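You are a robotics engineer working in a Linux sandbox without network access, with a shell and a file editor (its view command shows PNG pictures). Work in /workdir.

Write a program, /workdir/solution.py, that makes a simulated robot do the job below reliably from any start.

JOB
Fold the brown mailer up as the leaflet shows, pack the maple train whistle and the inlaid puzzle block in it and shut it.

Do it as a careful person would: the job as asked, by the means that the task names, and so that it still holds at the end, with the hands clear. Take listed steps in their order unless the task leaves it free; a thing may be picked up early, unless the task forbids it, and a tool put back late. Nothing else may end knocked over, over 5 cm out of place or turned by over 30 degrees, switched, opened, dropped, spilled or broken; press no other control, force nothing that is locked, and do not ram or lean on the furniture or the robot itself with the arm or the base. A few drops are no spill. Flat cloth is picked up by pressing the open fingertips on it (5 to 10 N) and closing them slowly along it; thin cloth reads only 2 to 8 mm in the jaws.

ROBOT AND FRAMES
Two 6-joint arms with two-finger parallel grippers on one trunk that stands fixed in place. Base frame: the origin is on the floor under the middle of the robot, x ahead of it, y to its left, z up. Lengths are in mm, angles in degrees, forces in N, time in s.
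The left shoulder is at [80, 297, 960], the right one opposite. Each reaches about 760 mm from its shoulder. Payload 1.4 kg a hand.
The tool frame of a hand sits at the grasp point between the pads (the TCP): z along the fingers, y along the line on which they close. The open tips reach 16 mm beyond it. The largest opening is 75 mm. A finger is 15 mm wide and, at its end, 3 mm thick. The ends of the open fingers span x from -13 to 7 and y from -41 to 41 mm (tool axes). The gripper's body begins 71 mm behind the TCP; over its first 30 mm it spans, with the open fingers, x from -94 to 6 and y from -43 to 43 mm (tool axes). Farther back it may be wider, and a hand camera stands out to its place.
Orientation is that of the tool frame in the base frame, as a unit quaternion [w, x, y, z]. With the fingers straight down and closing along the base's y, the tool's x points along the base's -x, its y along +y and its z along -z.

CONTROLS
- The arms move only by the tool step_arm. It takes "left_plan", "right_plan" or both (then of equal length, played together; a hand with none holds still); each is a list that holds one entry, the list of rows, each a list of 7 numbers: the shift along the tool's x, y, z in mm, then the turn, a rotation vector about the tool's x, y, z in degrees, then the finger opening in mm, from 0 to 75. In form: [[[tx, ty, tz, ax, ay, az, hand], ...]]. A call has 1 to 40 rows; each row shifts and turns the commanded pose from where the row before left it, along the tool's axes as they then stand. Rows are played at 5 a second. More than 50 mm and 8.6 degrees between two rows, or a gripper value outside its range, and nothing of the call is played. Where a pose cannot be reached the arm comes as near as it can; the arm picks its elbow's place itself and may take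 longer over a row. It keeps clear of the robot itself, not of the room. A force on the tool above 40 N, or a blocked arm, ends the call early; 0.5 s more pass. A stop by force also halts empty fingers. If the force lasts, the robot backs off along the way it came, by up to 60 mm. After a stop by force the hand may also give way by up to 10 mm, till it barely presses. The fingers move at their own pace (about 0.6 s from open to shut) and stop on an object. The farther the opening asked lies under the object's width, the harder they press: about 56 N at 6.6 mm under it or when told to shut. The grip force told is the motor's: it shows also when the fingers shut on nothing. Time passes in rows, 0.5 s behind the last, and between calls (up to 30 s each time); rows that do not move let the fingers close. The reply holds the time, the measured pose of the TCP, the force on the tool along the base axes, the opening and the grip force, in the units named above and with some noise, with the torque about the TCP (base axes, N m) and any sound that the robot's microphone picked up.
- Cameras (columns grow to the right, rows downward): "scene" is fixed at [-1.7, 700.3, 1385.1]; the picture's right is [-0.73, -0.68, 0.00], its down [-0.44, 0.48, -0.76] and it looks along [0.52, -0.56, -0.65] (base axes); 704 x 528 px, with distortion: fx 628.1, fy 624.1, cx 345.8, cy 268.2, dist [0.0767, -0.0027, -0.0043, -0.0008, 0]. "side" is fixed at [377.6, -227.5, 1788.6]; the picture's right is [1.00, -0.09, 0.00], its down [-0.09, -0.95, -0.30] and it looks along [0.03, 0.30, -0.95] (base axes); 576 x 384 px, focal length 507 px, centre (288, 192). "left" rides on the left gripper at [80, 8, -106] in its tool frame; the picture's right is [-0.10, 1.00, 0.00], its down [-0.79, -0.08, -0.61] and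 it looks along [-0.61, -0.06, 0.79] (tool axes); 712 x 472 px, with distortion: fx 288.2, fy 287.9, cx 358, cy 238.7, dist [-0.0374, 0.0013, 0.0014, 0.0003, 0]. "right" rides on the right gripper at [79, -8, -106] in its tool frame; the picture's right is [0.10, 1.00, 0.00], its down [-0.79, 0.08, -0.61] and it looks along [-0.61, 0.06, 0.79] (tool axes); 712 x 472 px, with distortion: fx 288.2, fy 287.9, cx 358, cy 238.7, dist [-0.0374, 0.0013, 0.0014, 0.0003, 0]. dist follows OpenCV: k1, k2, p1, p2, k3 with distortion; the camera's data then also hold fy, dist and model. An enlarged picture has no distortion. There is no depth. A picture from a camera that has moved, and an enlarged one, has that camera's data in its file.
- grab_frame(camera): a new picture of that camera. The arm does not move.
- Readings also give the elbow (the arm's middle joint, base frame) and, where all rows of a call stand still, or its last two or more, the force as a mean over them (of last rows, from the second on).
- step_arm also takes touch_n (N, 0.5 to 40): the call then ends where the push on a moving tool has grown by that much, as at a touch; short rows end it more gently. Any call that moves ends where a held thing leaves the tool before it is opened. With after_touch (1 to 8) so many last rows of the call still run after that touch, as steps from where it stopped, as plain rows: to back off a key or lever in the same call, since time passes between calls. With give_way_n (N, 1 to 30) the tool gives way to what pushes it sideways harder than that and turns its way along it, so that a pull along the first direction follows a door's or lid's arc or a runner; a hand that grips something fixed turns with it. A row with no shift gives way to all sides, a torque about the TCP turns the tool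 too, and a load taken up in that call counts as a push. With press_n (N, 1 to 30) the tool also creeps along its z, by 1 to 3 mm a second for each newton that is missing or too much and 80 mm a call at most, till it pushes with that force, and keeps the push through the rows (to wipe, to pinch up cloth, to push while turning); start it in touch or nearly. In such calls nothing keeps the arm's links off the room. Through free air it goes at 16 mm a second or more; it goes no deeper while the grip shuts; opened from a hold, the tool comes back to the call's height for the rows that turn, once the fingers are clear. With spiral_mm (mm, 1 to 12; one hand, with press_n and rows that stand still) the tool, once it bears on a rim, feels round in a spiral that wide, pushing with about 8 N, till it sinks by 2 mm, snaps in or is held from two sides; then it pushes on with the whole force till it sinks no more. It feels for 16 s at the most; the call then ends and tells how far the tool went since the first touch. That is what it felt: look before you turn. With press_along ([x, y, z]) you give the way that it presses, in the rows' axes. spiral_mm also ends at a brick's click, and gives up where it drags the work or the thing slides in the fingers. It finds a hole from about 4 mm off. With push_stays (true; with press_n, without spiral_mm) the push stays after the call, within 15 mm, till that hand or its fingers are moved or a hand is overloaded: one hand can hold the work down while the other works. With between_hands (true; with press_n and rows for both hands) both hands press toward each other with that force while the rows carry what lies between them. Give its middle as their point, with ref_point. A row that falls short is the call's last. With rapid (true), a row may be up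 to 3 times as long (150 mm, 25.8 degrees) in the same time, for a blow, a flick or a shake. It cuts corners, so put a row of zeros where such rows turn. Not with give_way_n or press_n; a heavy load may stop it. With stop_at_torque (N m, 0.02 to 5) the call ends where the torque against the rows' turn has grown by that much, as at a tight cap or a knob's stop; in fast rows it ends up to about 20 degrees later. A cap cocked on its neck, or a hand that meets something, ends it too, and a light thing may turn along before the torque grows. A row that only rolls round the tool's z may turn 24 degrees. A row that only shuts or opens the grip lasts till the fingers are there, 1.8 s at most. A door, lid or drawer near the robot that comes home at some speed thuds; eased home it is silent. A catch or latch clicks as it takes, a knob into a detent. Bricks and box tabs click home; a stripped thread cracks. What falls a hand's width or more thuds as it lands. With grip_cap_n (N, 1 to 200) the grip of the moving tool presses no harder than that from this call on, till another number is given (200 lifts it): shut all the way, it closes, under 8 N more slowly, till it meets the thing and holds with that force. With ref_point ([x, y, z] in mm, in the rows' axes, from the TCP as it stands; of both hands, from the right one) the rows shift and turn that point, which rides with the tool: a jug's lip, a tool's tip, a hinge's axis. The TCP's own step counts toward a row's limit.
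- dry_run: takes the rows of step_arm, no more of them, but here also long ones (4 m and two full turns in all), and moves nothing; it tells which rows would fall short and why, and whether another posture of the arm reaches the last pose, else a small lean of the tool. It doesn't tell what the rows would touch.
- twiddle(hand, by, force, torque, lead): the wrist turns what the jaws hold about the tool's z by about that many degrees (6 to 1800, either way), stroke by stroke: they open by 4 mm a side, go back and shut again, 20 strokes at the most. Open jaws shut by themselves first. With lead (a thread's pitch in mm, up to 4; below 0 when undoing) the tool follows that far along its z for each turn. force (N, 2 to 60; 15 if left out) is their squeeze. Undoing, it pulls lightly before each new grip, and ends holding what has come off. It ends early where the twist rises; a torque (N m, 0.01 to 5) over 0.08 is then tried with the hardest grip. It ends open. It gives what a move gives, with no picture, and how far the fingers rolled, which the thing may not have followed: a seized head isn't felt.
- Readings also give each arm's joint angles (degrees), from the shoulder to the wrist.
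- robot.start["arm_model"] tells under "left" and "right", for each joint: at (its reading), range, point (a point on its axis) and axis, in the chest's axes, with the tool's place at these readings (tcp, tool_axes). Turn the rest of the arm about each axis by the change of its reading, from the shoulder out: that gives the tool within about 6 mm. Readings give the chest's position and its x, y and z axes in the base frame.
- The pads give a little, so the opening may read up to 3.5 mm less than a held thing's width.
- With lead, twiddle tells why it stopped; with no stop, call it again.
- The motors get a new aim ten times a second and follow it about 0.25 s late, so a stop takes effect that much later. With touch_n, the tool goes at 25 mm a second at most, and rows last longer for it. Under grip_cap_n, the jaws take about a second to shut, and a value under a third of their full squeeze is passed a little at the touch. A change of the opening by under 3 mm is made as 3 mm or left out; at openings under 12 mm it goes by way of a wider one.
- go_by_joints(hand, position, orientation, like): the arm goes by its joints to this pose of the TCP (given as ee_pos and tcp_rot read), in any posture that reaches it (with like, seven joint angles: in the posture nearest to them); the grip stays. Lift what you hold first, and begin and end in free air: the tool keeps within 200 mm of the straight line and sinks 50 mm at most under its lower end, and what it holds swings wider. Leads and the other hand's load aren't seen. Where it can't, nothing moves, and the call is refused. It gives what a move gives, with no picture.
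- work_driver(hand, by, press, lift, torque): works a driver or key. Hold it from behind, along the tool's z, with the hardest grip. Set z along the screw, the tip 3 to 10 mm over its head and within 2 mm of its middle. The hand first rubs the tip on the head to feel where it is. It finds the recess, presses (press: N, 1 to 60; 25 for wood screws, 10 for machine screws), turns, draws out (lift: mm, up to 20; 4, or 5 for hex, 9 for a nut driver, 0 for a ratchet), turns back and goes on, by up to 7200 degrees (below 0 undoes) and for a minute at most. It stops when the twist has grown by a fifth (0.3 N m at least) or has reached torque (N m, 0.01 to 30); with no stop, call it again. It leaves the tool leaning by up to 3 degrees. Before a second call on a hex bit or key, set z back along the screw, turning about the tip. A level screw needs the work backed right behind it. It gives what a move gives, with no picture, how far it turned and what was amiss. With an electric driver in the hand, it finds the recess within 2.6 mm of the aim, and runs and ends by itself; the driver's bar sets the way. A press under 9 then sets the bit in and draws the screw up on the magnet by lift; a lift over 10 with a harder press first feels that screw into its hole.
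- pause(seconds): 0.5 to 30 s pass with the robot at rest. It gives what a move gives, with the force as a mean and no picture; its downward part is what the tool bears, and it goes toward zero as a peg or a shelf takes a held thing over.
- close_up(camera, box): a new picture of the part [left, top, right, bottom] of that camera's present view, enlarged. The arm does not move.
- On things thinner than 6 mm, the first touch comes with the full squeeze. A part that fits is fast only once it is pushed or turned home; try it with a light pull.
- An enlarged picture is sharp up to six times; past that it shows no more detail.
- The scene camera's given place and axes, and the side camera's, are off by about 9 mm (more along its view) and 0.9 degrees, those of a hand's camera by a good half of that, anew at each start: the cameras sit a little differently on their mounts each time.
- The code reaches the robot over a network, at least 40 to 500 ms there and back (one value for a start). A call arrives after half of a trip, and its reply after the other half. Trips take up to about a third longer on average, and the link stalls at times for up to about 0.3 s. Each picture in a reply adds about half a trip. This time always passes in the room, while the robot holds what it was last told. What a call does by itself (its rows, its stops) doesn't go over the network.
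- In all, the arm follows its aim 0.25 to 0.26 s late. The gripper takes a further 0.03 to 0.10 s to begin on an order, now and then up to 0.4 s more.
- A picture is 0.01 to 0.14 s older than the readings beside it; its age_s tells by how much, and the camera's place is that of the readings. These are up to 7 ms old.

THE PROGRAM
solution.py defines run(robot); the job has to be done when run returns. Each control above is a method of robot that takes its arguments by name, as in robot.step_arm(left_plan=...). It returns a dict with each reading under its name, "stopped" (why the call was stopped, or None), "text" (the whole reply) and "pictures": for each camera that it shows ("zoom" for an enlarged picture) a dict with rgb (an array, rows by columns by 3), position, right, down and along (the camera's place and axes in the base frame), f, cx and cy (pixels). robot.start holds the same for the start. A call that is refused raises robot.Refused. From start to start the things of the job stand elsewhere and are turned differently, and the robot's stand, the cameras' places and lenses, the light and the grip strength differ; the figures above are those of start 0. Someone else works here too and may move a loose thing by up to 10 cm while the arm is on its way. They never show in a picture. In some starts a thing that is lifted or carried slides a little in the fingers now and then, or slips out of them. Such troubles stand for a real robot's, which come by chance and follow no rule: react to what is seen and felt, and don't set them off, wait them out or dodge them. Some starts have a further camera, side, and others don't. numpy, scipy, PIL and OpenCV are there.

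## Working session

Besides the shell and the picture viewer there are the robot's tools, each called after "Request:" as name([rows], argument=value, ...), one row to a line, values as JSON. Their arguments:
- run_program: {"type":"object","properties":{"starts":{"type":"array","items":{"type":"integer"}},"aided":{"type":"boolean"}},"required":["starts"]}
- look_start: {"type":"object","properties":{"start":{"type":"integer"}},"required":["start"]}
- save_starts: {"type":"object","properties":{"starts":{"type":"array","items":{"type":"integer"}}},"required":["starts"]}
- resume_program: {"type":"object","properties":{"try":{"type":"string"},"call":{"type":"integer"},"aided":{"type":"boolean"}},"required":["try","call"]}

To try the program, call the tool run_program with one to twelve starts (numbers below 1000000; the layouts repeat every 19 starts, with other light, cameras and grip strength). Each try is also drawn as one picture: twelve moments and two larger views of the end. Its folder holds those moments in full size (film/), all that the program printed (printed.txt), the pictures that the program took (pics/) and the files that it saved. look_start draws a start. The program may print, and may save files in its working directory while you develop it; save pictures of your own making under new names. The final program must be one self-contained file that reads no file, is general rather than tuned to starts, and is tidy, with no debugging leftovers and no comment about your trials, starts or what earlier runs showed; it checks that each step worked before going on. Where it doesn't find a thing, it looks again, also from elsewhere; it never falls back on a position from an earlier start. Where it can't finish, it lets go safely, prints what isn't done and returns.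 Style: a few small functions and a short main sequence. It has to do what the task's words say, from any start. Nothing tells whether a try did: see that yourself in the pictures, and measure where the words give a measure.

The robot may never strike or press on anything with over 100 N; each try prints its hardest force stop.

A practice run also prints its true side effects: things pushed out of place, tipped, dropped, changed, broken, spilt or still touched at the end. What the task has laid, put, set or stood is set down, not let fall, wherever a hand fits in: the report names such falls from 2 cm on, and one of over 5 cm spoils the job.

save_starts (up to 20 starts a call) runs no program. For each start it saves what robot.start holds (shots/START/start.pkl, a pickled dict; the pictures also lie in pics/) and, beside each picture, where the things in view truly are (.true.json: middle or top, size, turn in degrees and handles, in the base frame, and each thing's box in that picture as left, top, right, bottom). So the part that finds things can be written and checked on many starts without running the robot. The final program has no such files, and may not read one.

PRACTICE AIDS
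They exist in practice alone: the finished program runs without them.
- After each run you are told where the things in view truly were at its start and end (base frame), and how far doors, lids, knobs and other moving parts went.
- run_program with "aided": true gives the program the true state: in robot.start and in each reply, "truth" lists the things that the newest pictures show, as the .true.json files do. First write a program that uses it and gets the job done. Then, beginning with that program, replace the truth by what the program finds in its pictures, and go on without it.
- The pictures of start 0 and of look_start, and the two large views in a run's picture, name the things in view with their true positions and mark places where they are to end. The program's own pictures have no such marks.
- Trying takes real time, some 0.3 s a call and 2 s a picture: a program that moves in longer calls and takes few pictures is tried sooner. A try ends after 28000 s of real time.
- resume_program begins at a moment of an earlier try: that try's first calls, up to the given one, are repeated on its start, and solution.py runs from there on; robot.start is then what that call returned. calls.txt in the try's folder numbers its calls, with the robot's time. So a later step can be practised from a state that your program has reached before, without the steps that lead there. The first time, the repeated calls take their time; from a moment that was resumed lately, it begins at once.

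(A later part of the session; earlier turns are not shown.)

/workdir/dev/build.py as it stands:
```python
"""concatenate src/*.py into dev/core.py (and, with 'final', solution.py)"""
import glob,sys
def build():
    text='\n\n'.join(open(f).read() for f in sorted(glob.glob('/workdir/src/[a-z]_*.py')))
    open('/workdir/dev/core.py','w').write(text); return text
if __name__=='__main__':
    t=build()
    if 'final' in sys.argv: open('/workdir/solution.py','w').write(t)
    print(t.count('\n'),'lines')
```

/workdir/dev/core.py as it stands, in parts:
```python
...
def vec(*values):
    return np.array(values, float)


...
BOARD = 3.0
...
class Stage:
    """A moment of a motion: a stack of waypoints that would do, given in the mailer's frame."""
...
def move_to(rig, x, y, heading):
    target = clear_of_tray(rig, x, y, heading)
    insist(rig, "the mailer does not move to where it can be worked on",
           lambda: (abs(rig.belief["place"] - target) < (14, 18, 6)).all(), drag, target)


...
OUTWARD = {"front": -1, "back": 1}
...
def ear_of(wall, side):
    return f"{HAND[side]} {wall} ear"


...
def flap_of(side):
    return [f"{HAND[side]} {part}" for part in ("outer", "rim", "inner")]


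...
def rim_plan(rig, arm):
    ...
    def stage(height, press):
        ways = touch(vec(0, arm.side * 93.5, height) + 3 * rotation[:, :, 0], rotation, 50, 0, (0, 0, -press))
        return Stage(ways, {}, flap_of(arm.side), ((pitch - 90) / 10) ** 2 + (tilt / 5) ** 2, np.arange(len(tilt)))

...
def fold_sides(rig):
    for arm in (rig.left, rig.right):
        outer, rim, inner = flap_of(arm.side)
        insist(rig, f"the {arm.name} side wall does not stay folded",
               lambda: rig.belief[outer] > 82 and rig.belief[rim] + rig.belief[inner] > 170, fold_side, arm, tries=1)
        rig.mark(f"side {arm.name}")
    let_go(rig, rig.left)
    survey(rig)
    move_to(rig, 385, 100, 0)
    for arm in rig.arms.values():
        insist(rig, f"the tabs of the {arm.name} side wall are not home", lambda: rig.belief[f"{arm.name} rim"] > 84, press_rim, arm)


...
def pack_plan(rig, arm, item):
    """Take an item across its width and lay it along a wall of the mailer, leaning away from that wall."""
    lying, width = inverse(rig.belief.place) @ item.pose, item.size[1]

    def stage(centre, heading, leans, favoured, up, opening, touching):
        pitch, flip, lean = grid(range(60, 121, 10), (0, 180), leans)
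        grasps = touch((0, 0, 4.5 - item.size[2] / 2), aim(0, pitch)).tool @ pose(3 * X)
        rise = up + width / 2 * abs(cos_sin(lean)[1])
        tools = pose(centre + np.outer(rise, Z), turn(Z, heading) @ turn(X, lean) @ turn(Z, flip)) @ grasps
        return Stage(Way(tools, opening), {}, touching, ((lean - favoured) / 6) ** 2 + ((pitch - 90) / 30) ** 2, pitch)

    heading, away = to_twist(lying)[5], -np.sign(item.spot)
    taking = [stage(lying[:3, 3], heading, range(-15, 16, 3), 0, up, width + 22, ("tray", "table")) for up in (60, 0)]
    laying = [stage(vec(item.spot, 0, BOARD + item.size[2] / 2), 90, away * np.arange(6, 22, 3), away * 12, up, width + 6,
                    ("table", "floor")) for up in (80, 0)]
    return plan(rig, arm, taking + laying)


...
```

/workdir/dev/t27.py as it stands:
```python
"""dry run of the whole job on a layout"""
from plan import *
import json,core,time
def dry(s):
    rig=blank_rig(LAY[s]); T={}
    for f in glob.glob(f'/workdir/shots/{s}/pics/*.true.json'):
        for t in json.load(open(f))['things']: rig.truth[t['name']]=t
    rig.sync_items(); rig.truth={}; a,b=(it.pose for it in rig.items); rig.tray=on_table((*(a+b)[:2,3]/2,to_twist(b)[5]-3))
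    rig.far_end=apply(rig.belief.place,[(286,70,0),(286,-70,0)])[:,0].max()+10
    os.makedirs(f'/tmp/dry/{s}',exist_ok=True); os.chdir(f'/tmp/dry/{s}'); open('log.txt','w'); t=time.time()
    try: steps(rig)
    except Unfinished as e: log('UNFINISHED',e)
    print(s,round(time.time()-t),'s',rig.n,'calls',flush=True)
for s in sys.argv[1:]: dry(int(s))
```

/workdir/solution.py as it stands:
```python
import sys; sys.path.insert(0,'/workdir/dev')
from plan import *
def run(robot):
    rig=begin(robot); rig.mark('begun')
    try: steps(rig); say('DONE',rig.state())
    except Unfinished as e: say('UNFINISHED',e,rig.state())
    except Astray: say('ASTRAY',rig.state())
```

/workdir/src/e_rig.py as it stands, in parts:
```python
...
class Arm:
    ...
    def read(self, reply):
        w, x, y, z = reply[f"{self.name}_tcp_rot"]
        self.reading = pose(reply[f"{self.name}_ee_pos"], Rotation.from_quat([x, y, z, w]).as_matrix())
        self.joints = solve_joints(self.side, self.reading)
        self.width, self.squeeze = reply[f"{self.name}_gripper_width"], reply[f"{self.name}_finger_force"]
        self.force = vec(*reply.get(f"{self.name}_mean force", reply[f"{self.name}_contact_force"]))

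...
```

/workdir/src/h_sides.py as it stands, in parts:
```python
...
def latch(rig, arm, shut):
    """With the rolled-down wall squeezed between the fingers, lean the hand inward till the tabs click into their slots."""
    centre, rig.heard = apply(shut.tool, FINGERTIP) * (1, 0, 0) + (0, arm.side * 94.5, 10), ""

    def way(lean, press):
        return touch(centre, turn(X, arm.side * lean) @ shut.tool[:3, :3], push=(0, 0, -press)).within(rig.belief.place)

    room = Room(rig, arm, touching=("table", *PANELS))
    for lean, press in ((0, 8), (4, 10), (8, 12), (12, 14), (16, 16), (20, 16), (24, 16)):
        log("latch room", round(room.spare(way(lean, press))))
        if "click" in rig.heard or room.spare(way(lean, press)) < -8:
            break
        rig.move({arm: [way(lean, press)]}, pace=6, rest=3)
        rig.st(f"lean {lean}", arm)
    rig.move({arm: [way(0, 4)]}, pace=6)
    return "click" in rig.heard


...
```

```bash
cd /workdir; cat > dev/ed.py <<'E'
import os; os.chdir('/workdir')
def sub(f,a,b,n=1):
    f=find(f); t=open(f).read(); assert t.count(a)>=1,(f,a); open(f,'w').write(t.replace(a,b) if n==0 else t.replace(a,b,n))
def cut(f,a,b,new=''):
    f=find(f); t=open(f).read(); i=t.index(a); j=t.index(b,i) if b else len(t); open(f,'w').write(t[:i]+new+t[j:])
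def find(f):
    import glob
    return f if '/' in f else glob.glob(f'src/{f}_*.py')[0]
E
python3 - <<'E'
import sys; sys.path.insert(0,'/workdir/dev')
from ed import *
sub('h','move_to(rig, 385, 100, 0)','move_to(rig, 383, 65, 0)')
sub('h','''        return Stage(ways, {}, flap_of(arm.side), ((pitch''','''        touching = (*flap_of(arm.side), *(ear_of(wall, arm.side) for wall in OUTWARD))
        return Stage(ways, {}, touching, ((pitch''')
sub('i','vec(item.spot, 0, BOARD + item.size[2] / 2), 90, away','vec(item.spot, arm.side * (60 - item.size[0] / 2), BOARD + item.size[2] / 2), 90, away')
E
cd dev; python3 build.py; (timeout 550 python3 t27.py 6 & timeout 550 python3 t27.py 17; wait); for s in 6 17; do echo "== $s"; cut -c1-150 /tmp/dry/$s/log.txt | grep -v "^\[" | grep -vE "latch room" | sed -n '/side right/,$p'; done
```

```text
1506 lines
17 79 s 395 calls
6 87 s 392 calls
== 6
--- fold_side right
--- take_hold left
--- take_hold left
pinch left [ 7. 13. 11.] 0.5
side [36. 23. 23. 40. 52. 28. 18. 11. 14. 12. 11. 10. 10. 10. 10. 10. 12.] 2.7815538566804445
MARK squeezed right 191 t=0 
!! hands gap 196 (-2, 0)
MARK side right 201 t=0 
--- drag [383.  65.   0.]
pinch left [ 5. 15. 15. 19. 19. 19. 19. 19.] 0.3
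--- press_rim left
rim [5. 4. 4. 4. 4. 4. 4. 4. 4. 5.] 2.465549689909588
--- press_rim right
rim [12.  9.  9.  9.  9.  9.  9.  9.  9. 12.] 10.445477821825097
MARK open 255 t=0 
--- pack puzzle block
pack right [ 2. 10.  3.  0.] 7.187444016362678
--- pack whistle
pack right [-2. -2.  6. -4.] 11.743488654518913
MARK packed 286 t=0 
pinch right [12. 16.  9.] 0.2
pinch left [ 9. 19. 17. 17. 17. 17. 17. 17. 14.] 4.4
flatten [ 5. 14. 13.  9. 12. 12. 12. 12. 12.] 1.3692205054047213
pinch right [23. 23. 17. 17. 17. 17. 17. 17. 14.] 4.4
pinch right [19. 21. 15. 15. 15. 15. 15. 15.  6.] 2.2
flatten [ 3.  7.  9.  9. 11.  8.  4.  1. -1.] 3.3118139675055853
MARK wings 362 t=0 
close [-1. 10. 15. 17. 15. 10.  8. 24. 25. 26. 29. 27. 28. 27. 24. 26. 11. 21. 19.  7. 44.] 5.044650983643646
== 17
--- fold_side right
--- take_hold left
--- take_hold left
pinch left [ 7. 13. 11.] 0.5
side [30. 14. 16. 44. 52. 28. 18. 11. 14. 12. 11. 10. 10. 10. 10. 10. 12.] 2.7973404689409813
MARK squeezed right 194 t=0 
!! hands gap 199 (-2, 0)
MARK side right 204 t=0 
--- drag [383.  65.   0.]
pinch left [ 5. 15. 15. 19. 19. 19. 19. 19.] 0.3
--- press_rim left
rim [5. 4. 4. 4. 4. 4. 4. 4. 4. 5.] 2.465549689909588
--- press_rim right
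rim [12.  9.  9.  9.  9.  9.  9.  9.  9. 12.] 10.445477821825097
MARK open 258 t=0 
--- pack puzzle block
pack right [-5. -5.  3.  0.] 18.082066934346194
--- pack whistle
pack right [30. 15.  6. -4.] 24.08785518474912
MARK packed 289 t=0 
pinch right [16. 16.  5.] 0.3
pinch left [ 9. 19. 17. 17. 17. 17. 17. 17. 14.] 4.4
flatten [ 5. 14. 13.  9. 12. 12. 12. 12. 12.] 1.3692205054047213
pinch right [23. 23. 17. 17. 17. 17. 17. 17. 14.] 4.4
pinch right [19. 21. 15. 15. 15. 15. 15. 15.  6.] 2.2
flatten [ 3.  7.  9.  9. 11.  8.  4.  1. -1.] 3.3118139675055853
MARK wings 365 t=0 
close [-1. 10. 15. 17. 15. 10.  8. 24. 25. 26. 29. 27. 28. 27. 24. 26. 11. 21. 19.  7. 44.] 5.044650983643646
```

```bash
cd /workdir; sed -i 's/room.spare(way(lean, press)) < -8/room.spare(way(lean, press)) < -4/' src/h_sides.py; cd dev; python3 build.py
```

```text
1506 lines
```

Request:
run_program(starts=[9,0,5,17], aided=true)

```text
start 9: the program ran to its end; ended at 2255 s after 636 calls; force stops 0; side effects: none; picture: runs/060_start9/film.png
truly, at the start (base frame, mm): brown mailer middle [409.0, 166.0, 741.0], turned -82.0 degrees; maple train whistle middle [441.0, -247.0, 752.0], turned -82.0 degrees; brown mailer inside top [413.0, 167.0, 743.0], turned -82.0 degrees; inlaid puzzle block middle [528.0, -239.0, 752.0], turned -89.0 degrees; brown mailer front wall middle [322.0, 154.0, 741.0], turned to 0.0 degrees (shut 90.0, open 0.0); brown mailer right front ear middle [340.0, 34.0, 741.0], turned to -0.0 degrees (shut 90.0, open 0.0); brown mailer left front ear middle [305.0, 274.0, 741.0], turned to -0.0 degrees (shut 90.0, open 0.0); brown mailer right outer wall middle [427.0, 40.0, 741.0], turned to -0.0 degrees (shut 90.0, open 0.0); brown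 mailer right wall top middle [432.0, 7.0, 741.0], turned to 0.0 degrees (shut 90.0, open 0.0); brown mailer left outer wall middle [390.0, 293.0, 741.0], turned to -0.0 degrees (shut 90.0, open 0.0); brown mailer back wall middle [497.0, 179.0, 741.0], turned to -0.0 degrees (shut 90.0, open 0.0); brown mailer right inner wall middle [437.0, -25.0, 741.0], turned to 0.0 degrees (shut 90.0, open 0.0); brown mailer left wall top middle [386.0, 326.0, 741.0], turned to 0.0 degrees (shut 90.0, open 0.0); brown mailer right back ear middle [513.0, 59.0, 741.0], turned to 0.0 degrees (shut 90.0, open 0.0); brown mailer left inner wall middle [381.0, 357.0, 741.0], turned to 0.0 degrees (shut 90.0, open 0.0); brown mailer left back ear middle [478.0, 299.0, 741.0], turned to 0.0 degrees (shut 90.0, open 0.0)
truly, at the end (base frame, mm): brown mailer middle [437.0, 39.0, 741.0], turned -105.0 degrees; maple train whistle middle [410.0, 41.0, 751.0], turned -104.0 degrees; brown mailer inside top [441.0, 38.0, 743.0], turned -105.0 degrees; inlaid puzzle block middle [453.0, 7.0, 751.0], turned -108.0 degrees; order tray middle [486.0, -242.0, 746.0], turned -85.0 degrees; brown mailer left front ear middle [431.0, 140.0, 770.0], turned to 89.5 degrees (shut 90.0, open 0.0)
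truly, parts that move: brown mailer front wall turns from 90 (shut) to 0 (open) degrees: 0 at the start, -1.3 to 110.5 on the way, 90.1 at the end; brown mailer right front ear turns from 90 (shut) to 0 (open) degrees: -0 at the start, -9.9 to 151.4 on the way, 89.5 at the end; brown mailer left front ear turns from 90 (shut) to 0 (open) degrees: -0 at the start, -0 to 148 on the way, 89.5 at the end; brown mailer right outer wall turns from 90 (shut) to 0 (open) degrees: -0 at the start, -0 to 90.5 on the way, 89.5 at the end; brown mailer right wall top turns from 90 (shut) to 0 (open) degrees: 0 at the start, 0 to 94.1 on the way, 91.6 at the end; brown mailer left outer wall turns from 90 (shut) to 0 (open) degrees: -0 at the start, -0 to 90.5 on the way, 89.5 at the end; brown mailer back wall turns from 90 (shut) to 0 (open) degrees: -0 at the start, -0 to 147.3 on the way, 90.8 at the end; brown mailer right inner wall turns from 90 (shut) to 0 (open) degrees: 0 at the start, 0 to 109.8 on the way, 87.8 at the end
DONE lid=41 tuck=68 LW=103 RW=103 | [437.  39. -15.] z741 t0

start 0: the program ran to its end; ended at 2165 s after 633 calls; force stops 0; side effects: none; picture: runs/060_start0/film.png
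truly, at the start (base frame, mm): brown mailer middle [315.0, 253.0, 741.0], turned -114.0 degrees; maple train whistle middle [444.0, -148.0, 752.0], turned -48.0 degrees; brown mailer inside top [318.0, 251.0, 743.0], turned -114.0 degrees; inlaid puzzle block middle [511.0, -93.0, 752.0], turned -55.0 degrees; brown mailer front wall middle [234.0, 290.0, 741.0], turned to 0.0 degrees (shut 90.0, open 0.0); brown mailer back wall middle [395.0, 216.0, 741.0], turned to -0.0 degrees (shut 90.0, open 0.0); brown mailer right outer wall middle [262.0, 136.0, 741.0], turned to -0.0 degrees (shut 90.0, open 0.0); brown mailer left outer wall middle [368.0, 370.0, 741.0], turned to -0.0 degrees (shut 90.0, open 0.0); brown mailer right front ear middle [185.0, 179.0, 741.0], turned to -0.0 degrees (shut 90.0, open 0.0); brown mailer left front ear middle [285.0, 399.0, 741.0], turned to -0.0 degrees (shut 90.0, open 0.0); brown mailer right back ear middle [344.0, 107.0, 741.0], turned to 0.0 degrees (shut 90.0, open 0.0); brown mailer right wall top middle [248.0, 107.0, 741.0], turned to 0.0 degrees (shut 90.0, open 0.0); brown mailer left back ear middle [444.0, 327.0, 741.0], turned to 0.0 degrees (shut 90.0, open 0.0); brown mailer left wall top middle [381.0, 400.0, 741.0], turned to 0.0 degrees (shut 90.0, open 0.0); brown mailer right inner wall middle [235.0, 77.0, 741.0], turned to 0.0 degrees (shut 90.0, open 0.0); brown mailer left inner wall middle [395.0, 429.0, 741.0], turned to 0.0 degrees (shut 90.0, open 0.0)
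truly, at the end (base frame, mm): brown mailer middle [408.0, 128.0, 741.0], turned -89.0 degrees; maple train whistle middle [390.0, 144.0, 751.0], turned -87.0 degrees; brown mailer inside top [412.0, 128.0, 743.0], turned -89.0 degrees; inlaid puzzle block middle [437.0, 110.0, 751.0], turned -91.0 degrees; brown mailer left wall top middle [406.0, 223.0, 801.0], turned to 87.8 degrees (shut 90.0, open 0.0); brown mailer left front ear middle [373.0, 222.0, 770.0], turned to 89.5 degrees (shut 90.0, open 0.0); brown mailer left outer wall middle [406.0, 226.0, 771.0], turned to 89.5 degrees (shut 90.0, open 0.0); brown mailer left lid wing middle [404.0, 209.0, 787.0], turned to 105.8 degrees (shut 90.0, open 0.0); brown mailer left inner wall middle [406.0, 219.0, 772.0], turned to 91.5 degrees (shut 90.0, open 0.0); brown mailer left back ear middle [439.0, 224.0, 770.0], turned to 89.5 degrees (shut 90.0, open 0.0); brown mailer tuck flap middle [353.0, 126.0, 788.0], turned to 95.5 degrees (shut 90.0, open 0.0); brown mailer front wall middle [349.0, 126.0, 771.0], turned to 89.7 degrees (shut 90.0, open 0.0); brown mailer lid middle [410.0, 128.0, 807.0], turned to 83.0 degrees (shut 90.0, open 0.0)
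truly, parts that move: brown mailer front wall turns from 90 (shut) to 0 (open) degrees: 0 at the start, -0.7 to 137.2 on the way, 89.7 at the end; brown mailer back wall turns from 90 (shut) to 0 (open) degrees: -0 at the start, -0.1 to 141.1 on the way, 90.1 at the end; brown mailer right outer wall turns from 90 (shut) to 0 (open) degrees: -0 at the start, -0.1 to 90.4 on the way, 89.5 at the end; brown mailer left outer wall turns from 90 (shut) to 0 (open) degrees: -0 at the start, -0 to 90.5 on the way, 89.5 at the end; brown mailer right front ear turns from 90 (shut) to 0 (open) degrees: -0 at the start, -3.6 to 152.2 on the way, 89.5 at the end; brown mailer left front ear turns from 90 (shut) to 0 (open) degrees: -0 at the start, -35.3 to 156.9 on the way, 89.5 at the end; brown mailer right back ear turns from 90 (shut) to 0 (open) degrees: 0 at the start, -37.4 to 149.2 on the way, 89.5 at the end; brown mailer right wall top turns from 90 (shut) to 0 (open) degrees: 0 at the start, 0 to 86.4 on the way, 86 at the end
DONE lid=83 tuck=96 LW=106 RW=103 | [408. 128.   1.] z741 t0

start 5: the program ran to its end; ended at 684 s after 168 calls; force stops 0; side effects: none; picture: runs/060_start5/film.png
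truly, at the start (base frame, mm): brown mailer middle [389.0, 175.0, 741.0], turned -127.0 degrees; maple train whistle middle [487.0, -255.0, 752.0], turned -12.0 degrees; brown mailer inside top [392.0, 173.0, 743.0], turned -127.0 degrees; inlaid puzzle block middle [510.0, -171.0, 752.0], turned -19.0 degrees; brown mailer right outer wall middle [312.0, 73.0, 741.0], turned to -0.0 degrees (shut 90.0, open 0.0); brown mailer right front ear middle [246.0, 131.0, 741.0], turned to -0.0 degrees (shut 90.0, open 0.0); brown mailer right wall top middle [292.0, 47.0, 741.0], turned to 0.0 degrees (shut 90.0, open 0.0); brown mailer front wall middle [319.0, 228.0, 741.0], turned to 0.0 degrees (shut 90.0, open 0.0); brown mailer right inner wall middle [272.0, 21.0, 741.0], turned to 0.0 degrees (shut 90.0, open 0.0); brown mailer right back ear middle [385.0, 26.0, 741.0], turned to 0.0 degrees (shut 90.0, open 0.0); brown mailer back wall middle [460.0, 122.0, 741.0], turned to -0.0 degrees (shut 90.0, open 0.0); brown mailer left front ear middle [392.0, 324.0, 741.0], turned to -0.0 degrees (shut 90.0, open 0.0); brown mailer left outer wall middle [466.0, 277.0, 741.0], turned to -0.0 degrees (shut 90.0, open 0.0); brown mailer right lid wing middle [464.0, -18.0, 741.0], turned to 0.0 degrees (shut 90.0, open 0.0); brown mailer lid middle [529.0, 69.0, 741.0], turned to -0.0 degrees (shut 90.0, open 0.0); brown mailer left back ear middle [532.0, 219.0, 741.0], turned to 0.0 degrees (shut 90.0, open 0.0)
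truly, at the end (base frame, mm): brown mailer middle [441.0, 197.0, 742.0], turned -111.0 degrees; maple train whistle middle [487.0, -255.0, 752.0], turned -12.0 degrees; brown mailer inside top [445.0, 196.0, 743.0], turned -111.0 degrees; inlaid puzzle block middle [510.0, -171.0, 752.0], turned -19.0 degrees; brown mailer left front ear middle [403.0, 341.0, 742.0], turned to 1.0 degrees (shut 90.0, open 0.0); brown mailer front wall middle [359.0, 229.0, 742.0], turned to 1.0 degrees (shut 90.0, open 0.0); brown mailer left wall top middle [499.0, 347.0, 742.0], turned to 0.1 degrees (shut 90.0, open 0.0); brown mailer left outer wall middle [487.0, 316.0, 742.0], turned to -0.0 degrees (shut 90.0, open 0.0); brown mailer left inner wall middle [510.0, 377.0, 742.0], turned to 0.1 degrees (shut 90.0, open 0.0); brown mailer left lid wing middle [552.0, 271.0, 858.0], turned to 0.2 degrees (shut 90.0, open 0.0); brown mailer tuck flap middle [524.0, 165.0, 939.0], turned to 0.0 degrees (shut 90.0, open 0.0); brown mailer lid middle [513.0, 169.0, 857.0], turned to 1.3 degrees (shut 90.0, open 0.0); brown mailer right front ear middle [316.0, 115.0, 742.0], turned to 1.0 degrees (shut 90.0, open 0.0); brown mailer left back ear middle [549.0, 284.0, 768.0], turned to -13.4 degrees (shut 90.0, open 0.0); order tray middle [499.0, -212.0, 746.0], turned -15.0 degrees
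truly, parts that move: brown mailer right outer wall turns from 90 (shut) to 0 (open) degrees: -0 at the start, -0 to 1.2 on the way, 0.7 at the end; brown mailer right front ear turns from 90 (shut) to 0 (open) degrees: -0 at the start, -0 to 1.2 on the way, 1 at the end; brown mailer right wall top turns from 90 (shut) to 0 (open) degrees: 0 at the start, 0 to 0 on the way, 0 at the end; brown mailer front wall turns from 90 (shut) to 0 (open) degrees: 0 at the start, 0 to 5.1 on the way, 1 at the end; brown mailer right inner wall turns from 90 (shut) to 0 (open) degrees: 0 at the start, 0 to 0 on the way, 0 at the end; brown mailer right back ear turns from 90 (shut) to 0 (open) degrees: 0 at the start, -33.5 to 85.2 on the way, -2 at the end; brown mailer back wall turns from 90 (shut) to 0 (open) degrees: -0 at the start, -1 to 147.6 on the way, 80.4 at the end; brown mailer left front ear turns from 90 (shut) to 0 (open) degrees: -0 at the start, -0 to 1.1 on the way, 1 at the end
UNFINISHED the mailer does not move to where it can be worked on B=80 Lb=-13 | [441. 197. -21.] z742 t0

start 17: the program ran to its end; ended at 2247 s after 604 calls; force stops 0; side effects: none; picture: runs/060_start17/film.png
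truly, at the start (base frame, mm): brown mailer middle [472.0, 242.0, 741.0], turned -129.0 degrees; maple train whistle middle [500.0, -187.0, 752.0], turned -30.0 degrees; brown mailer inside top [475.0, 240.0, 743.0], turned -129.0 degrees; inlaid puzzle block middle [547.0, -113.0, 752.0], turned -37.0 degrees; brown mailer right front ear middle [328.0, 203.0, 741.0], turned to -0.0 degrees (shut 90.0, open 0.0); brown mailer front wall middle [404.0, 298.0, 741.0], turned to 0.0 degrees (shut 90.0, open 0.0); brown mailer right outer wall middle [392.0, 143.0, 741.0], turned to -0.0 degrees (shut 90.0, open 0.0); brown mailer right wall top middle [371.0, 117.0, 741.0], turned to 0.0 degrees (shut 90.0, open 0.0); brown mailer right inner wall middle [351.0, 92.0, 741.0], turned to 0.0 degrees (shut 90.0, open 0.0); brown mailer right back ear middle [464.0, 93.0, 741.0], turned to 0.0 degrees (shut 90.0, open 0.0); brown mailer left front ear middle [481.0, 391.0, 741.0], turned to -0.0 degrees (shut 90.0, open 0.0); brown mailer back wall middle [541.0, 186.0, 741.0], turned to -0.0 degrees (shut 90.0, open 0.0); brown mailer left outer wall middle [553.0, 342.0, 741.0], turned to -0.0 degrees (shut 90.0, open 0.0); brown mailer left wall top middle [573.0, 367.0, 741.0], turned to 0.0 degrees (shut 90.0, open 0.0); brown mailer right lid wing middle [541.0, 46.0, 741.0], turned to 0.0 degrees (shut 90.0, open 0.0); brown mailer left back ear middle [616.0, 281.0, 741.0], turned to 0.0 degrees (shut 90.0, open 0.0)
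truly, at the end (base frame, mm): brown mailer middle [413.0, 57.0, 741.0], turned -91.0 degrees; maple train whistle middle [382.0, 56.0, 751.0], turned 91.0 degrees; brown mailer inside top [417.0, 57.0, 743.0], turned -91.0 degrees; inlaid puzzle block middle [435.0, 34.0, 751.0], turned -91.0 degrees; brown mailer left wall top middle [414.0, 152.0, 801.0], turned to 90.1 degrees (shut 90.0, open 0.0); brown mailer left front ear middle [381.0, 152.0, 770.0], turned to 89.5 degrees (shut 90.0, open 0.0); brown mailer left outer wall middle [414.0, 156.0, 771.0], turned to 89.5 degrees (shut 90.0, open 0.0); brown mailer left inner wall middle [414.0, 148.0, 771.0], turned to 89.2 degrees (shut 90.0, open 0.0); brown mailer left lid wing middle [414.0, 139.0, 777.0], turned to 103.2 degrees (shut 90.0, open 0.0); brown mailer left back ear middle [446.0, 152.0, 769.0], turned to 89.5 degrees (shut 90.0, open 0.0)
truly, parts that move: brown mailer right front ear turns from 90 (shut) to 0 (open) degrees: -0 at the start, -4.3 to 158.3 on the way, 89.5 at the end; brown mailer front wall turns from 90 (shut) to 0 (open) degrees: 0 at the start, -0.3 to 137.6 on the way, 89.2 at the end; brown mailer right outer wall turns from 90 (shut) to 0 (open) degrees: -0 at the start, -0.1 to 90.5 on the way, 89.5 at the end; brown mailer right wall top turns from 90 (shut) to 0 (open) degrees: 0 at the start, 0 to 90.3 on the way, 89.7 at the end; brown mailer right inner wall turns from 90 (shut) to 0 (open) degrees: 0 at the start, 0 to 105.7 on the way, 89.6 at the end; brown mailer right back ear turns from 90 (shut) to 0 (open) degrees: 0 at the start, -32.2 to 149.1 on the way, 89.5 at the end; brown mailer left front ear turns from 90 (shut) to 0 (open) degrees: -0 at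 the start, -33.4 to 159.7 on the way, 89.5 at the end; brown mailer back wall turns from 90 (shut) to 0 (open) degrees: -0 at the start, -0 to 147.3 on the way, 91.1 at the end
DONE lid=91 tuck=88 LW=103 RW=102 | [413.  57.  -1.] z741 t0
```

```bash
cd /workdir; ls runs | tail -4
```

```text
060_start0
060_start17
060_start5
060_start9
```

```bash
cd /workdir; ls -l --time-style=full-iso runs/060_*/log.txt runs/060_*/solution.py | cut -c30-; cut -c1-175 runs/060_start17/log.txt | grep -vE "latch room|away|MARK| rim " | sed 's/ z74[12] t0//'
```

```text
1 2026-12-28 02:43:43.852630509 +0000 runs/060_start0/log.txt
1 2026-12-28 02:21:37.332551596 +0000 runs/060_start0/solution.py
3 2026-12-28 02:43:42.495920530 +0000 runs/060_start17/log.txt
1 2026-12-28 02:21:37.560959472 +0000 runs/060_start17/solution.py
8 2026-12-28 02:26:52.522560949 +0000 runs/060_start5/log.txt
1 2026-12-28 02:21:36.758244990 +0000 runs/060_start5/solution.py
7 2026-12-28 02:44:01.038957145 +0000 runs/060_start9/log.txt
1 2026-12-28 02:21:37.798087308 +0000 runs/060_start9/solution.py
left [ 0.5 -1.1  0.6  2.3  2.2 -0.   9.9 -3.3 -1.  -0.8 -4.   3.2 -0.   0.3  0.3] [0.3 0.3 0.4 0.4 0.1 0.4 1.7 2.3 2.5 1.  1.  0.9 0.1 0.2 0.3]
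right [ -0.2  -0.2  -0.1  -1.9  -1.2  -2.1  -5.9  -5.2   0.1   2.5  -3.2 -10.4  -0.3   0.4   0.2] [0.4 0.5 0.7 0.7 0.2 0.5 3.3 2.7 4.2 1.  2.2 1.6 0.1 0.3 0.3]
gauge [-0.   0.1  0.2]
--- raise_wall back
choices [('left', 1, 0, 8), ('right', 1, 0, 155335), ('left', -1, 76, 6), ('right', -1, 76, 156730)]
pry left [39. 27. 28. 30. 30.  6.  8. 35.] 6.3
[35] caught l[  84.5 -124.1    0.6] F[ 1 -3 13] w56/7  | [470. 240. -39.]
[36] leant l[  85.5 -106.9   23. ] F[-2 -5 12] w50/6 Rb=55 | [472. 242. -39.]
[44] t=164 seen Rb=24 | [473. 243. -39.]
--- raise_wall back
pinch right [ 0. -2.  4.  3.  6. 10. 12.  8.  6.] 7.1
[54] shut r[  91.5 -113.2   14. ] F[ 0 -1 -1] w2/52 Rb=40 | [475. 241. -40.]
[55] fold 84 r[  39.5 -103.9   39.1] F[-1 -2  6] w2/52 B=85 Rb=64 | [477. 244. -40.]
[67] t=269 seen B=43 Rb=34 | [482. 258. -46.]
--- raise_wall back
pinch left [ 4.  1.  4.  4.  5.  7.  8. 10. 10. 10.] 9.7
[75] shut l[  73.9 -113.9   30. ] F[-1  1  0] w2/52 B=58 Rb=6 | [479. 258. -45.]
[76] fold 153 l[  30.1 -106.2   31.8] F[1 0 6] w2/52 F=4 B=143 Lb=-11 Rb=-30 | [476. 268. -44.] z746 t4
[88] t=377 seen B=88 Lb=-13 Rb=-4 | [470. 265. -41.]
--- drag [425. 190. -20.]
pinch right [25. 15. 14. 14. 14. 14. 14. 14.] 0.3
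[98] shut r[ 63.4 -66.5 103.6] F[ 0 -2  1] w2/52 B=88 Lb=-13 Rb=-4 | [468. 265. -40.]
[99] dragged r[ 68.6 -66.2 103.4] F[ 1  2 -2] w2/52 B=88 Lb=-13 Rb=-4 | [430. 189. -20.]
[109] t=446 seen B=88 Lb=-13 Rb=-4 | [430. 189. -20.]
--- raise_wall front
choices [('left', 1, 68, 5), ('right', 1, 68, 111282), ('left', -1, 22, 5), ('right', -1, 22, 46131)]
pry left [28. 22. 22. 21. 13. 10. 10. 15.] 5.1
[117] caught l[-81.5 122.8   3. ] F[ 2  3 12] w60/4 B=87 Lb=-13 Rb=-4 | [430. 191. -21.]
[118] leant l[-81.1  99.7  14.1] F[0 2 9] w26/0 B=86 Lf=6 Lb=-13 Rb=-4 | [430. 188. -20.]
[126] t=512 seen B=86 Lf=6 Lb=-13 Rb=-4 | [430. 187. -20.]
--- raise_wall front
choices [('left', 1, 68, 5), ('right', 1, 68, 111282), ('left', -1, 25, 5), ('right', -1, 25, 46237)]
pry left [36. 28. 28. 30. 23. 14. 18. 28.] 5.0
[132] caught l[-80.5 121.6   3. ] F[ 2  3 11] w60/7 B=85 Lf=7 Lb=-13 Rb=-4 | [430. 189. -20.]
[133] leant l[-79.7 104.8  24.5] F[-1  2 11] w49/8 B=85 Lf=58 Lb=-13 Rb=-4 | [430. 185. -19.]
[141] t=575 seen B=84 Lf=26 Lb=-13 Rb=-4 | [430. 184. -19.]
--- raise_wall front
pinch left [11. -1. 10. 16. 16. 16. 13.  2. -4.  1. 12. 10. -7.] 22.1
[147] shut l[-91.9 111.6  16. ] F[0 2 0] w2/52 B=84 Lf=34 Lb=-13 Rb=-4 | [430. 184. -19.] z742 t1
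[148] fold 140 l[-39.3 111.2  32.2] F[-1 -2  3] w2/52 F=137 B=83 Lf=-33 Lb=-13 Rb=-4 | [439. 182. -17.]
!! reach 152 (-4, 0, 'left', [-23.0, 70.0, 57.0, 91.0, 56.0, 24.0])
[159] t=664 seen F=82 B=82 Lb=-13 Rb=-4 | [445. 185. -16.]
--- drag [385. 195.   0.]
pinch right [15. 16. 14. 14. 14. 14. 14. 14.] 0.3
[168] shut r[ 71.8 -67.3  99.7] F[-1 -2  1] w2/52 F=82 B=82 Lb=-13 Rb=-4 | [442. 185. -15.]
[169] dragged r[ 72.9 -68.5 100.3] F[-3 -2  1] w2/52 F=82 B=82 Lb=-13 Rb=-4 | [385. 193.   0.]
[179] t=730 seen F=82 B=82 Lb=-13 Rb=-4 | [385. 193.   0.]
--- fold_ear right front
--- take_hold left
pinch left [10. 17.  8.] 0.5
[187] shut l[-58.9  54.7  32. ] F[-2  0  1] w2/52 F=86 B=82 Lb=-13 Rb=-4 | [388. 193.   0.]
[191] t=764 seen F=87 B=82 Lb=-13 Rb=-4 | [388. 194.   0.]
ear [ 9. 15. 23. 23. 25. 15. 18.  5. 10.  9. 42.] 5.251083775941917
[198] swept r[-41.1 -61.7  31.3] F[-1 -3  1] w0/40 F=87 B=81 Lb=-13 Rf=158 Rb=-4 | [390. 195.   1.]
[203] t=828 seen F=87 B=81 Lb=-13 Rf=95 Rb=-4 | [389. 195.   1.]
--- fold_ear right back
ear [ 4.  0. 13. 16. 18. 20. 12. 10.  7.  8. 12.] 6.315138828338335
[210] swept r[ 45.1 -63.7  35.9] F[-2 -3  1] w0/38 F=87 B=72 Lb=-13 Rf=95 Rb=149 | [389. 195.   1.]
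[215] t=892 seen F=87 B=72 Lb=-13 Rf=95 Rb=89 | [389. 195.   1.]
--- fold_ear left front
--- take_hold right
[224] t=932 seen F=82 B=72 Lb=-13 Rf=95 Rb=89 | [389. 195.   1.]
--- take_hold right
pinch right [15. 12. 11.] 0.3
[232] shut r[-59.7 -32.1  33.9] F[-3 -2  1] w2/53 F=86 B=73 Lb=-13 Rf=95 Rb=89 | [389. 196.   1.] z743 t1
[236] t=965 seen F=88 B=73 Lb=-13 Rf=95 Rb=89 | [388. 195.   1.]
ear [12.  9. 16. 24. 24. 21. 22. 18.  8. 18. 15.] 2.6035452258313616
[242] swept l[-46.4  61.7  26.3] F[ 2  1 -1] w0/34 F=88 B=73 Lf=160 Lb=-13 Rf=95 Rb=89 | [388. 195.   1.]
[247] t=1022 seen F=88 B=73 Lf=96 Lb=-13 Rf=95 Rb=89 | [388. 195.   1.]
--- fold_ear left back
ear [16.  0. 16. 10. 14. 26. 19. 14. 10. 24. 24.] 8.948876301128138
[254] swept l[70.1 85.2 36.1] F[ 3  7 -1] w0/38 F=90 B=92 Lf=96 Lb=48 LW=9 Rf=95 Rb=89 | [395. 187.  -3.]
[259] t=1080 seen F=90 B=88 Lf=96 Lb=36 Rf=95 Rb=89 | [385. 193.   2.]
--- fold_ear left back
ear [25. 22. 23. 23. 20. 16.  8.  7.  7. 18. 36.] 2.846992524532013
[266] swept l[42.5 62.7 31.1] F[-1  1  1] w0/38 F=89 B=72 Lf=96 Lb=148 Rf=95 Rb=89 | [386. 194.   2.]
[271] t=1137 seen F=89 B=72 Lf=96 Lb=88 Rf=95 Rb=89 | [386. 194.   2.]
--- fold_side left
pinch left [30.  6.  6.  1.  7.] 1.8
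[279] shut l[43.9 96.1 35.2] F[-1  0  1] w2/52 F=89 B=72 Lf=96 Lb=89 Rf=95 Rb=89 | [386. 194.   2.]
[280] beyond l[35.  95.  27.9] F[0 0 3] w2/52 F=89 B=92 Lf=96 Lb=90 Rf=95 Rb=89 | [387. 194.   2.]
side [ 8. 15. 22. 21. 29. 25. 17. 12. 16. 13. 11. 13. 13. 12. 12. 12. 20.] 2.408458397402068
[291] under l[ -1.9 208.2  10.6] F[ 3  2 -2] w0/39 F=87 B=86 Lf=96 Lb=88 RO=5 Rf=95 Rb=89 | [387. 190.   1.] z754 t6
[293] over l[-0.1 77.2 60. ] F[0 1 2] w57/1 F=88 B=85 LO=90 LT=67 LI=13 Lf=96 Lb=90 Rf=95 Rb=89 | [390. 189.   1.]
[294] shut l[-0.5 92.5  9.4] F[-3 -1  8] w9/44 r[-58.8 -35.2  31.2] F[-1 -3  4] w2/52 F=88 B=86 LO=90 LT=72 LI=108 Lf=90 Lb=90 Rf=95 Rb=89 | [391. 190.   1.]
[295] lean 0 l[-1.4 92.3  9.2] F[ 1 -1  6] w9/44 F=88 B=86 LO=90 LT=72 LI=108 Lf=90 Lb=90 Rf=95 Rb=89 | [391. 190.   1.]
[296] lean 4 l[-1.9 91.3  8.5] F[-2  4 12] w9/46 F=88 B=86 LO=90 LT=74 LI=106 Lf=90 Lb=90 Rf=95 Rb=89 | [391. 190.   1.]
[297] lean 8 l[-2.4 91.2  7.5] F[-4  9 18] w10/50 F=88 B=86 LO=90 LT=76 LI=104 Lf=90 Lb=90 Rf=95 Rb=89 | [391. 190.   1.]
   >> 298 heard: click, click
[298] lean 12 l[-3.  91.3  7. ] F[-4 14 20] w12/52 F=88 B=86 LO=90 LT=80 LI=100 Lf=90 Lb=90 Rf=95 Rb=89 | [391. 190.   1.]
[300] out l[-1.  93.5 84.5] F[ 0  0 -2] w28/0 F=88 B=88 LO=90 LT=80 LI=99 Lf=90 Lb=90 Rf=95 Rb=89 | [391. 190.   1.]
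[304] t=1220 seen F=88 B=88 LO=90 LT=80 LI=99 Lf=90 Lb=90 Rf=95 Rb=89 | [391. 191.   1.]
--- fold_side right
--- take_hold left
[314] t=1262 seen F=88 B=88 LO=90 LT=80 LI=99 Lf=90 Lb=90 Rf=95 Rb=89 | [391. 191.   1.]
--- take_hold left
pinch left [ 8. 13. 11.] 0.5
[321] shut l[-63.2  31.6  32.7] F[2 1 0] w2/52 F=88 B=88 LO=90 LT=80 LI=99 Lf=90 Lb=90 Rf=95 Rb=89 | [389. 191.   1.]
[325] t=1296 seen F=88 B=88 LO=90 LT=80 LI=99 Lf=90 Lb=90 Rf=95 Rb=89 | [387. 191.   2.]
side [27. 12. 14. 43. 52. 28. 17. 10. 12. 11. 10.  9.  9.  9.  9.  9. 11.] 2.896560373827973
[334] under r[  -1.  -210.7   11.8] F[1 0 1] w0/40 F=88 B=88 LO=90 LT=80 LI=99 Lf=90 Lb=90 Rf=95 Rb=89 | [388. 194.   2.] z754 t7
[336] over r[  0.1 -82.1  59.9] F[ 0 -1  2] w57/0 F=88 B=88 LO=90 LT=80 LI=99 Lf=90 Lb=90 RO=90 RT=66 RI=12 Rf=95 Rb=90 | [387. 195.   2.]
[337] shut r[  0.9 -93.3  15.2] F[2 5 1] w9/52 l[-60.5  35.5  31.3] F[0 1 1] w2/52 F=88 B=88 LO=90 LT=80 LI=99 Lf=90 Lb=90 RO=90 RT=74 RI=106 Rf=90 Rb=90 | [388. 195.   2.] z7
[338] lean 0 r[ -1.  -93.7  14. ] F[-1 -1  6] w9/52 F=88 B=88 LO=90 LT=80 LI=99 Lf=90 Lb=90 RO=90 RT=75 RI=106 Rf=90 Rb=90 | [388. 194.   2.]
[339] lean 4 r[ -2.8 -92.7  13.3] F[-5 -6 11] w9/52 F=88 B=88 LO=90 LT=80 LI=99 Lf=90 Lb=90 RO=90 RT=76 RI=104 Rf=90 Rb=90 | [388. 194.   2.]
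[340] lean 8 r[ -0.7 -89.7  12.8] F[ -6 -12  12] w10/52 F=88 B=88 LO=90 LT=80 LI=99 Lf=90 Lb=90 RO=90 RT=79 RI=101 Rf=90 Rb=90 | [391. 198.   2.]
   >> 341 heard: click, click
[341] lean 12 r[ -1.1 -90.4  12.3] F[ -6 -13  15] w13/52 F=88 B=88 LO=90 LT=80 LI=99 Lf=90 Lb=90 RO=90 RT=81 RI=100 Rf=90 Rb=90 | [391. 198.   2.]
[343] out r[  -3.9 -102.1   80.3] F[ 0  1 -1] w28/0 F=89 B=88 LO=90 LT=80 LI=99 Lf=90 Lb=90 RO=90 RT=80 RI=99 Rf=90 Rb=90 | [389. 195.   2.] z743 t1
[347] t=1360 seen F=89 B=89 LO=90 LT=80 LI=99 Lf=90 Lb=90 RO=90 RT=80 RI=99 Rf=90 Rb=90 | [389. 195.   2.] z743 t1
[357] t=1402 seen F=89 B=89 LO=90 LT=80 LI=99 Lf=90 Lb=90 RO=90 RT=80 RI=99 Rf=90 Rb=90 | [389. 195.   2.]
--- drag [383.  65.   0.]
pinch left [ 8. 19. 19. 25. 25. 25. 25. 24.] 0.1
[366] shut l[ 62.4  65.4 111.7] F[1 1 0] w2/52 F=89 B=90 LO=90 LT=80 LI=99 Lf=90 Lb=90 RO=90 RT=80 RI=99 Rf=90 Rb=90 | [394. 191.   2.]
[367] dragged l[ 62.   64.1 110.9] F[2 1 0] w2/52 F=89 B=90 LO=90 LT=80 LI=99 Lf=90 Lb=90 RO=90 RT=80 RI=99 Rf=90 Rb=90 | [387.  60.   0.]
[376] t=1462 seen F=89 B=90 LO=90 LT=80 LI=99 Lf=90 Lb=90 RO=90 RT=80 RI=99 Rf=90 Rb=90 | [387.  60.   0.]
--- press_rim left
rim [4. 4. 4. 4. 4. 4. 4. 4. 4. 4.] 12.663924049866985
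[397] t=1517 seen F=89 B=90 RO=90 RT=80 RI=99 Rf=90 Rb=90 | [387.  60.   0.]
--- press_rim right
rim [ 6. -1. -1. -1. -1. -1. -1. -1. -1.  6.] 25.123622877649975
[421] t=1585 seen  | [387.  60.   0.]
--- pack puzzle block
pack right [-3. -3.  1.  1.] 14.183796980478773
[428] grip r[ 162.2 -174.2    7.6] F[-1 -1  2] w47/52  | [387.  60.   0.]
[434] laid r[ 21.7 -24.9  17. ] F[1 1 2] w47/52  | [387.  60.   0.]
[444] t=1664 seen  | [387.  60.   0.]
--- pack whistle
pack right [ 26.  15.   6. -12.] 76.6665199054679
[451] grip r[ 107.8 -246.     8.3] F[-2 -1  1] w31/52  | [387.  60.   0.]
[459] laid r[-29.5  -8.2  13.3] F[0 0 2] w31/52  | [388.  60.  -1.]
[469] t=1744 seen  | [389.  61.  -4.]
pinch right [20. 16.  5.] 0.3
[477] shut r[ 62.2 -68.1 102.9] F[-2 -1  1] w2/52  | [388.  62.  -4.]
[480] t=1776 seen  | [388.  62.  -4.]
pinch left [ 5. 14. 14. 17. 17. 17. 17. 17. 14.] 4.6
[486] shut l[ 61.7 112.3 127.4] F[2 2 0] w2/52  | [389.  62.  -4.]
[487] bend l[ 39.7  73.  127.4] F[-2  3  0] w2/52 r[ 64.1 -68.9 103.1] F[-1 -2  1] w2/52 LW=119 | [389.  62.  -4.]
[495] t=1850 seen LW=71 | [389.  62.  -4.]
flatten [ 9. 22. 12.  8. 20. 20. 20. 19. 18.] 2.393305486762413
[507] roll l[ 57.7  58.  118. ] F[0 3 0] w6/52 r[ 64.4 -68.2 103.3] F[ 1 -1  1] w2/52 LW=172 | [389.  61.  -3.]
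[515] t=1922 seen LW=172 | [393.  56.   0.]
pinch right [24. 23. 17. 17. 17. 17. 17. 17. 14.] 4.5
[524] shut r[  62.6 -113.4  124.6] F[ 1 -1  0] w2/52 lid=-3 LW=172 | [392.  56.   0.]
[525] bend r[ 42.3 -77.1 131.8] F[-1 -2  1] w2/52 l[ 60.   57.4 118.3] F[ 0 -1 -1] w5/52 LW=172 RW=119 | [393.  56.  -1.]
[533] t=2000 seen LW=172 RW=71 | [394.  55.   0.]
pinch right [11. 19. 15. 15. 15. 15. 15. 15. 10.] 2.2
[539] shut r[ 67.  -58.2 196.9] F[ 0 -1  1] w2/52 LW=172 RW=71 | [394.  55.   0.]
[540] bend r[ 44.8 -56.3 179.4] F[-1 -2  2] w2/52 l[ 61.6  61.  118.4] F[0 1 0] w5/51 tuck=80 LW=172 RW=71 | [401.  57.   1.]
[548] t=2074 seen tuck=46 LW=172 RW=71 | [398.  56.   1.]
flatten [ 3.  7.  8.  8. 10.  8.  4.  1. -1.] 3.318500379624342
[562] roll r[ 57.1 -59.5 117.5] F[-3 -3  1] w6/52 l[ 56.   56.5 118.7] F[1 2 0] w5/52 tuck=46 LW=172 RW=172 | [394.  55.   0.]
[564] unrolled l[ 41.8 119.3 157.1] F[-1 -1  2] w65/0 tuck=46 LW=104 RW=172 | [390.  59.   0.]
[568] t=2148 seen tuck=46 LW=104 RW=172 | [390.  60.  -1.]
close [-0. 11. 16. 18. 15. 10.  8. 25. 26. 27. 30. 27. 28. 28. 24. 21.  7. 19. 18.  9. 49.] 4.913753039716878
[581] roll l[ 53.5   2.8 161.4] F[3 0 6] w44/0 r[ 64.7 -55.1 119.4] F[ 0 -1 -4] w6/52 tuck=116 LW=104 RW=172 | [396.  61.  -1.]
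[583] vee l[ 46.8   1.1 162. ] F[5 0 5] w34/6 r[ 65.1 -57.1 117.4] F[-2 -1  1] w6/52 tuck=116 LW=104 RW=172 | [396.  61.  -1.]
[584] unrolled r[  42.8 -127.3  127.8] F[ 0  1 -1] w65/0 lid=5 tuck=114 LW=104 RW=102 | [396.  61.  -1.]
[585] close l[ 24.5   1.  155.9] F[3 0 4] w32/4 lid=12 tuck=114 LW=104 RW=102 | [396.  61.  -1.]
[586] close l[ 15.4   0.7 151.4] F[3 0 6] w30/3 lid=18 tuck=115 LW=103 RW=102 | [396.  61.  -1.]
[587] close l[  3.3   0.  141.9] F[1 0 6] w30/3 lid=27 tuck=116 LW=103 RW=102 | [396.  61.  -1.]
[588] close l[-11.8  -0.5 126.8] F[0 0 5] w30/4 lid=40 tuck=116 LW=103 RW=102 | [396.  61.  -1.]
[589] close l[-19.1  -2.5 109.4] F[ 1 -1  4] w30/4 lid=54 tuck=111 LW=103 RW=102 | [402.  59.  -1.]
[590] close l[-24.8  -3.2  91.2] F[ 1 -1  3] w30/4 lid=67 tuck=105 LW=103 RW=102 | [405.  58.  -1.]
[591] close l[-23.4  -4.7  72.8] F[-1  0  4] w28/2 lid=79 tuck=99 LW=103 RW=102 | [413.  56.   0.]
   >> 592 stopped in row 2 (left hand): the held thing left the tool; the commanded pose is now the measured one
[593] close l[-45.6   0.4  79.4] F[-3  1  0] w50/0 lid=80 tuck=98 LW=103 RW=102 | [413.  57.  -1.]
[594] close l[-45.9   0.3  75.2] F[-3  1  1] w50/0 lid=83 tuck=96 LW=103 RW=102 | [413.  57.  -1.]
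[595] close l[-49.1   2.2  59.1] F[-1  1 13] w50/0 lid=91 tuck=88 LW=103 RW=102 | [413.  57.  -1.]
[596] close l[-41.8  -4.5 124.2] F[ 0  0 -1] w50/0 lid=91 tuck=88 LW=103 RW=102 | [413.  57.  -1.]
[604] t=2247 seen lid=91 tuck=88 LW=103 RW=102 | [413.  57.  -1.]
DONE lid=91 tuck=88 LW=103 RW=102 | [413.  57.  -1.]
```

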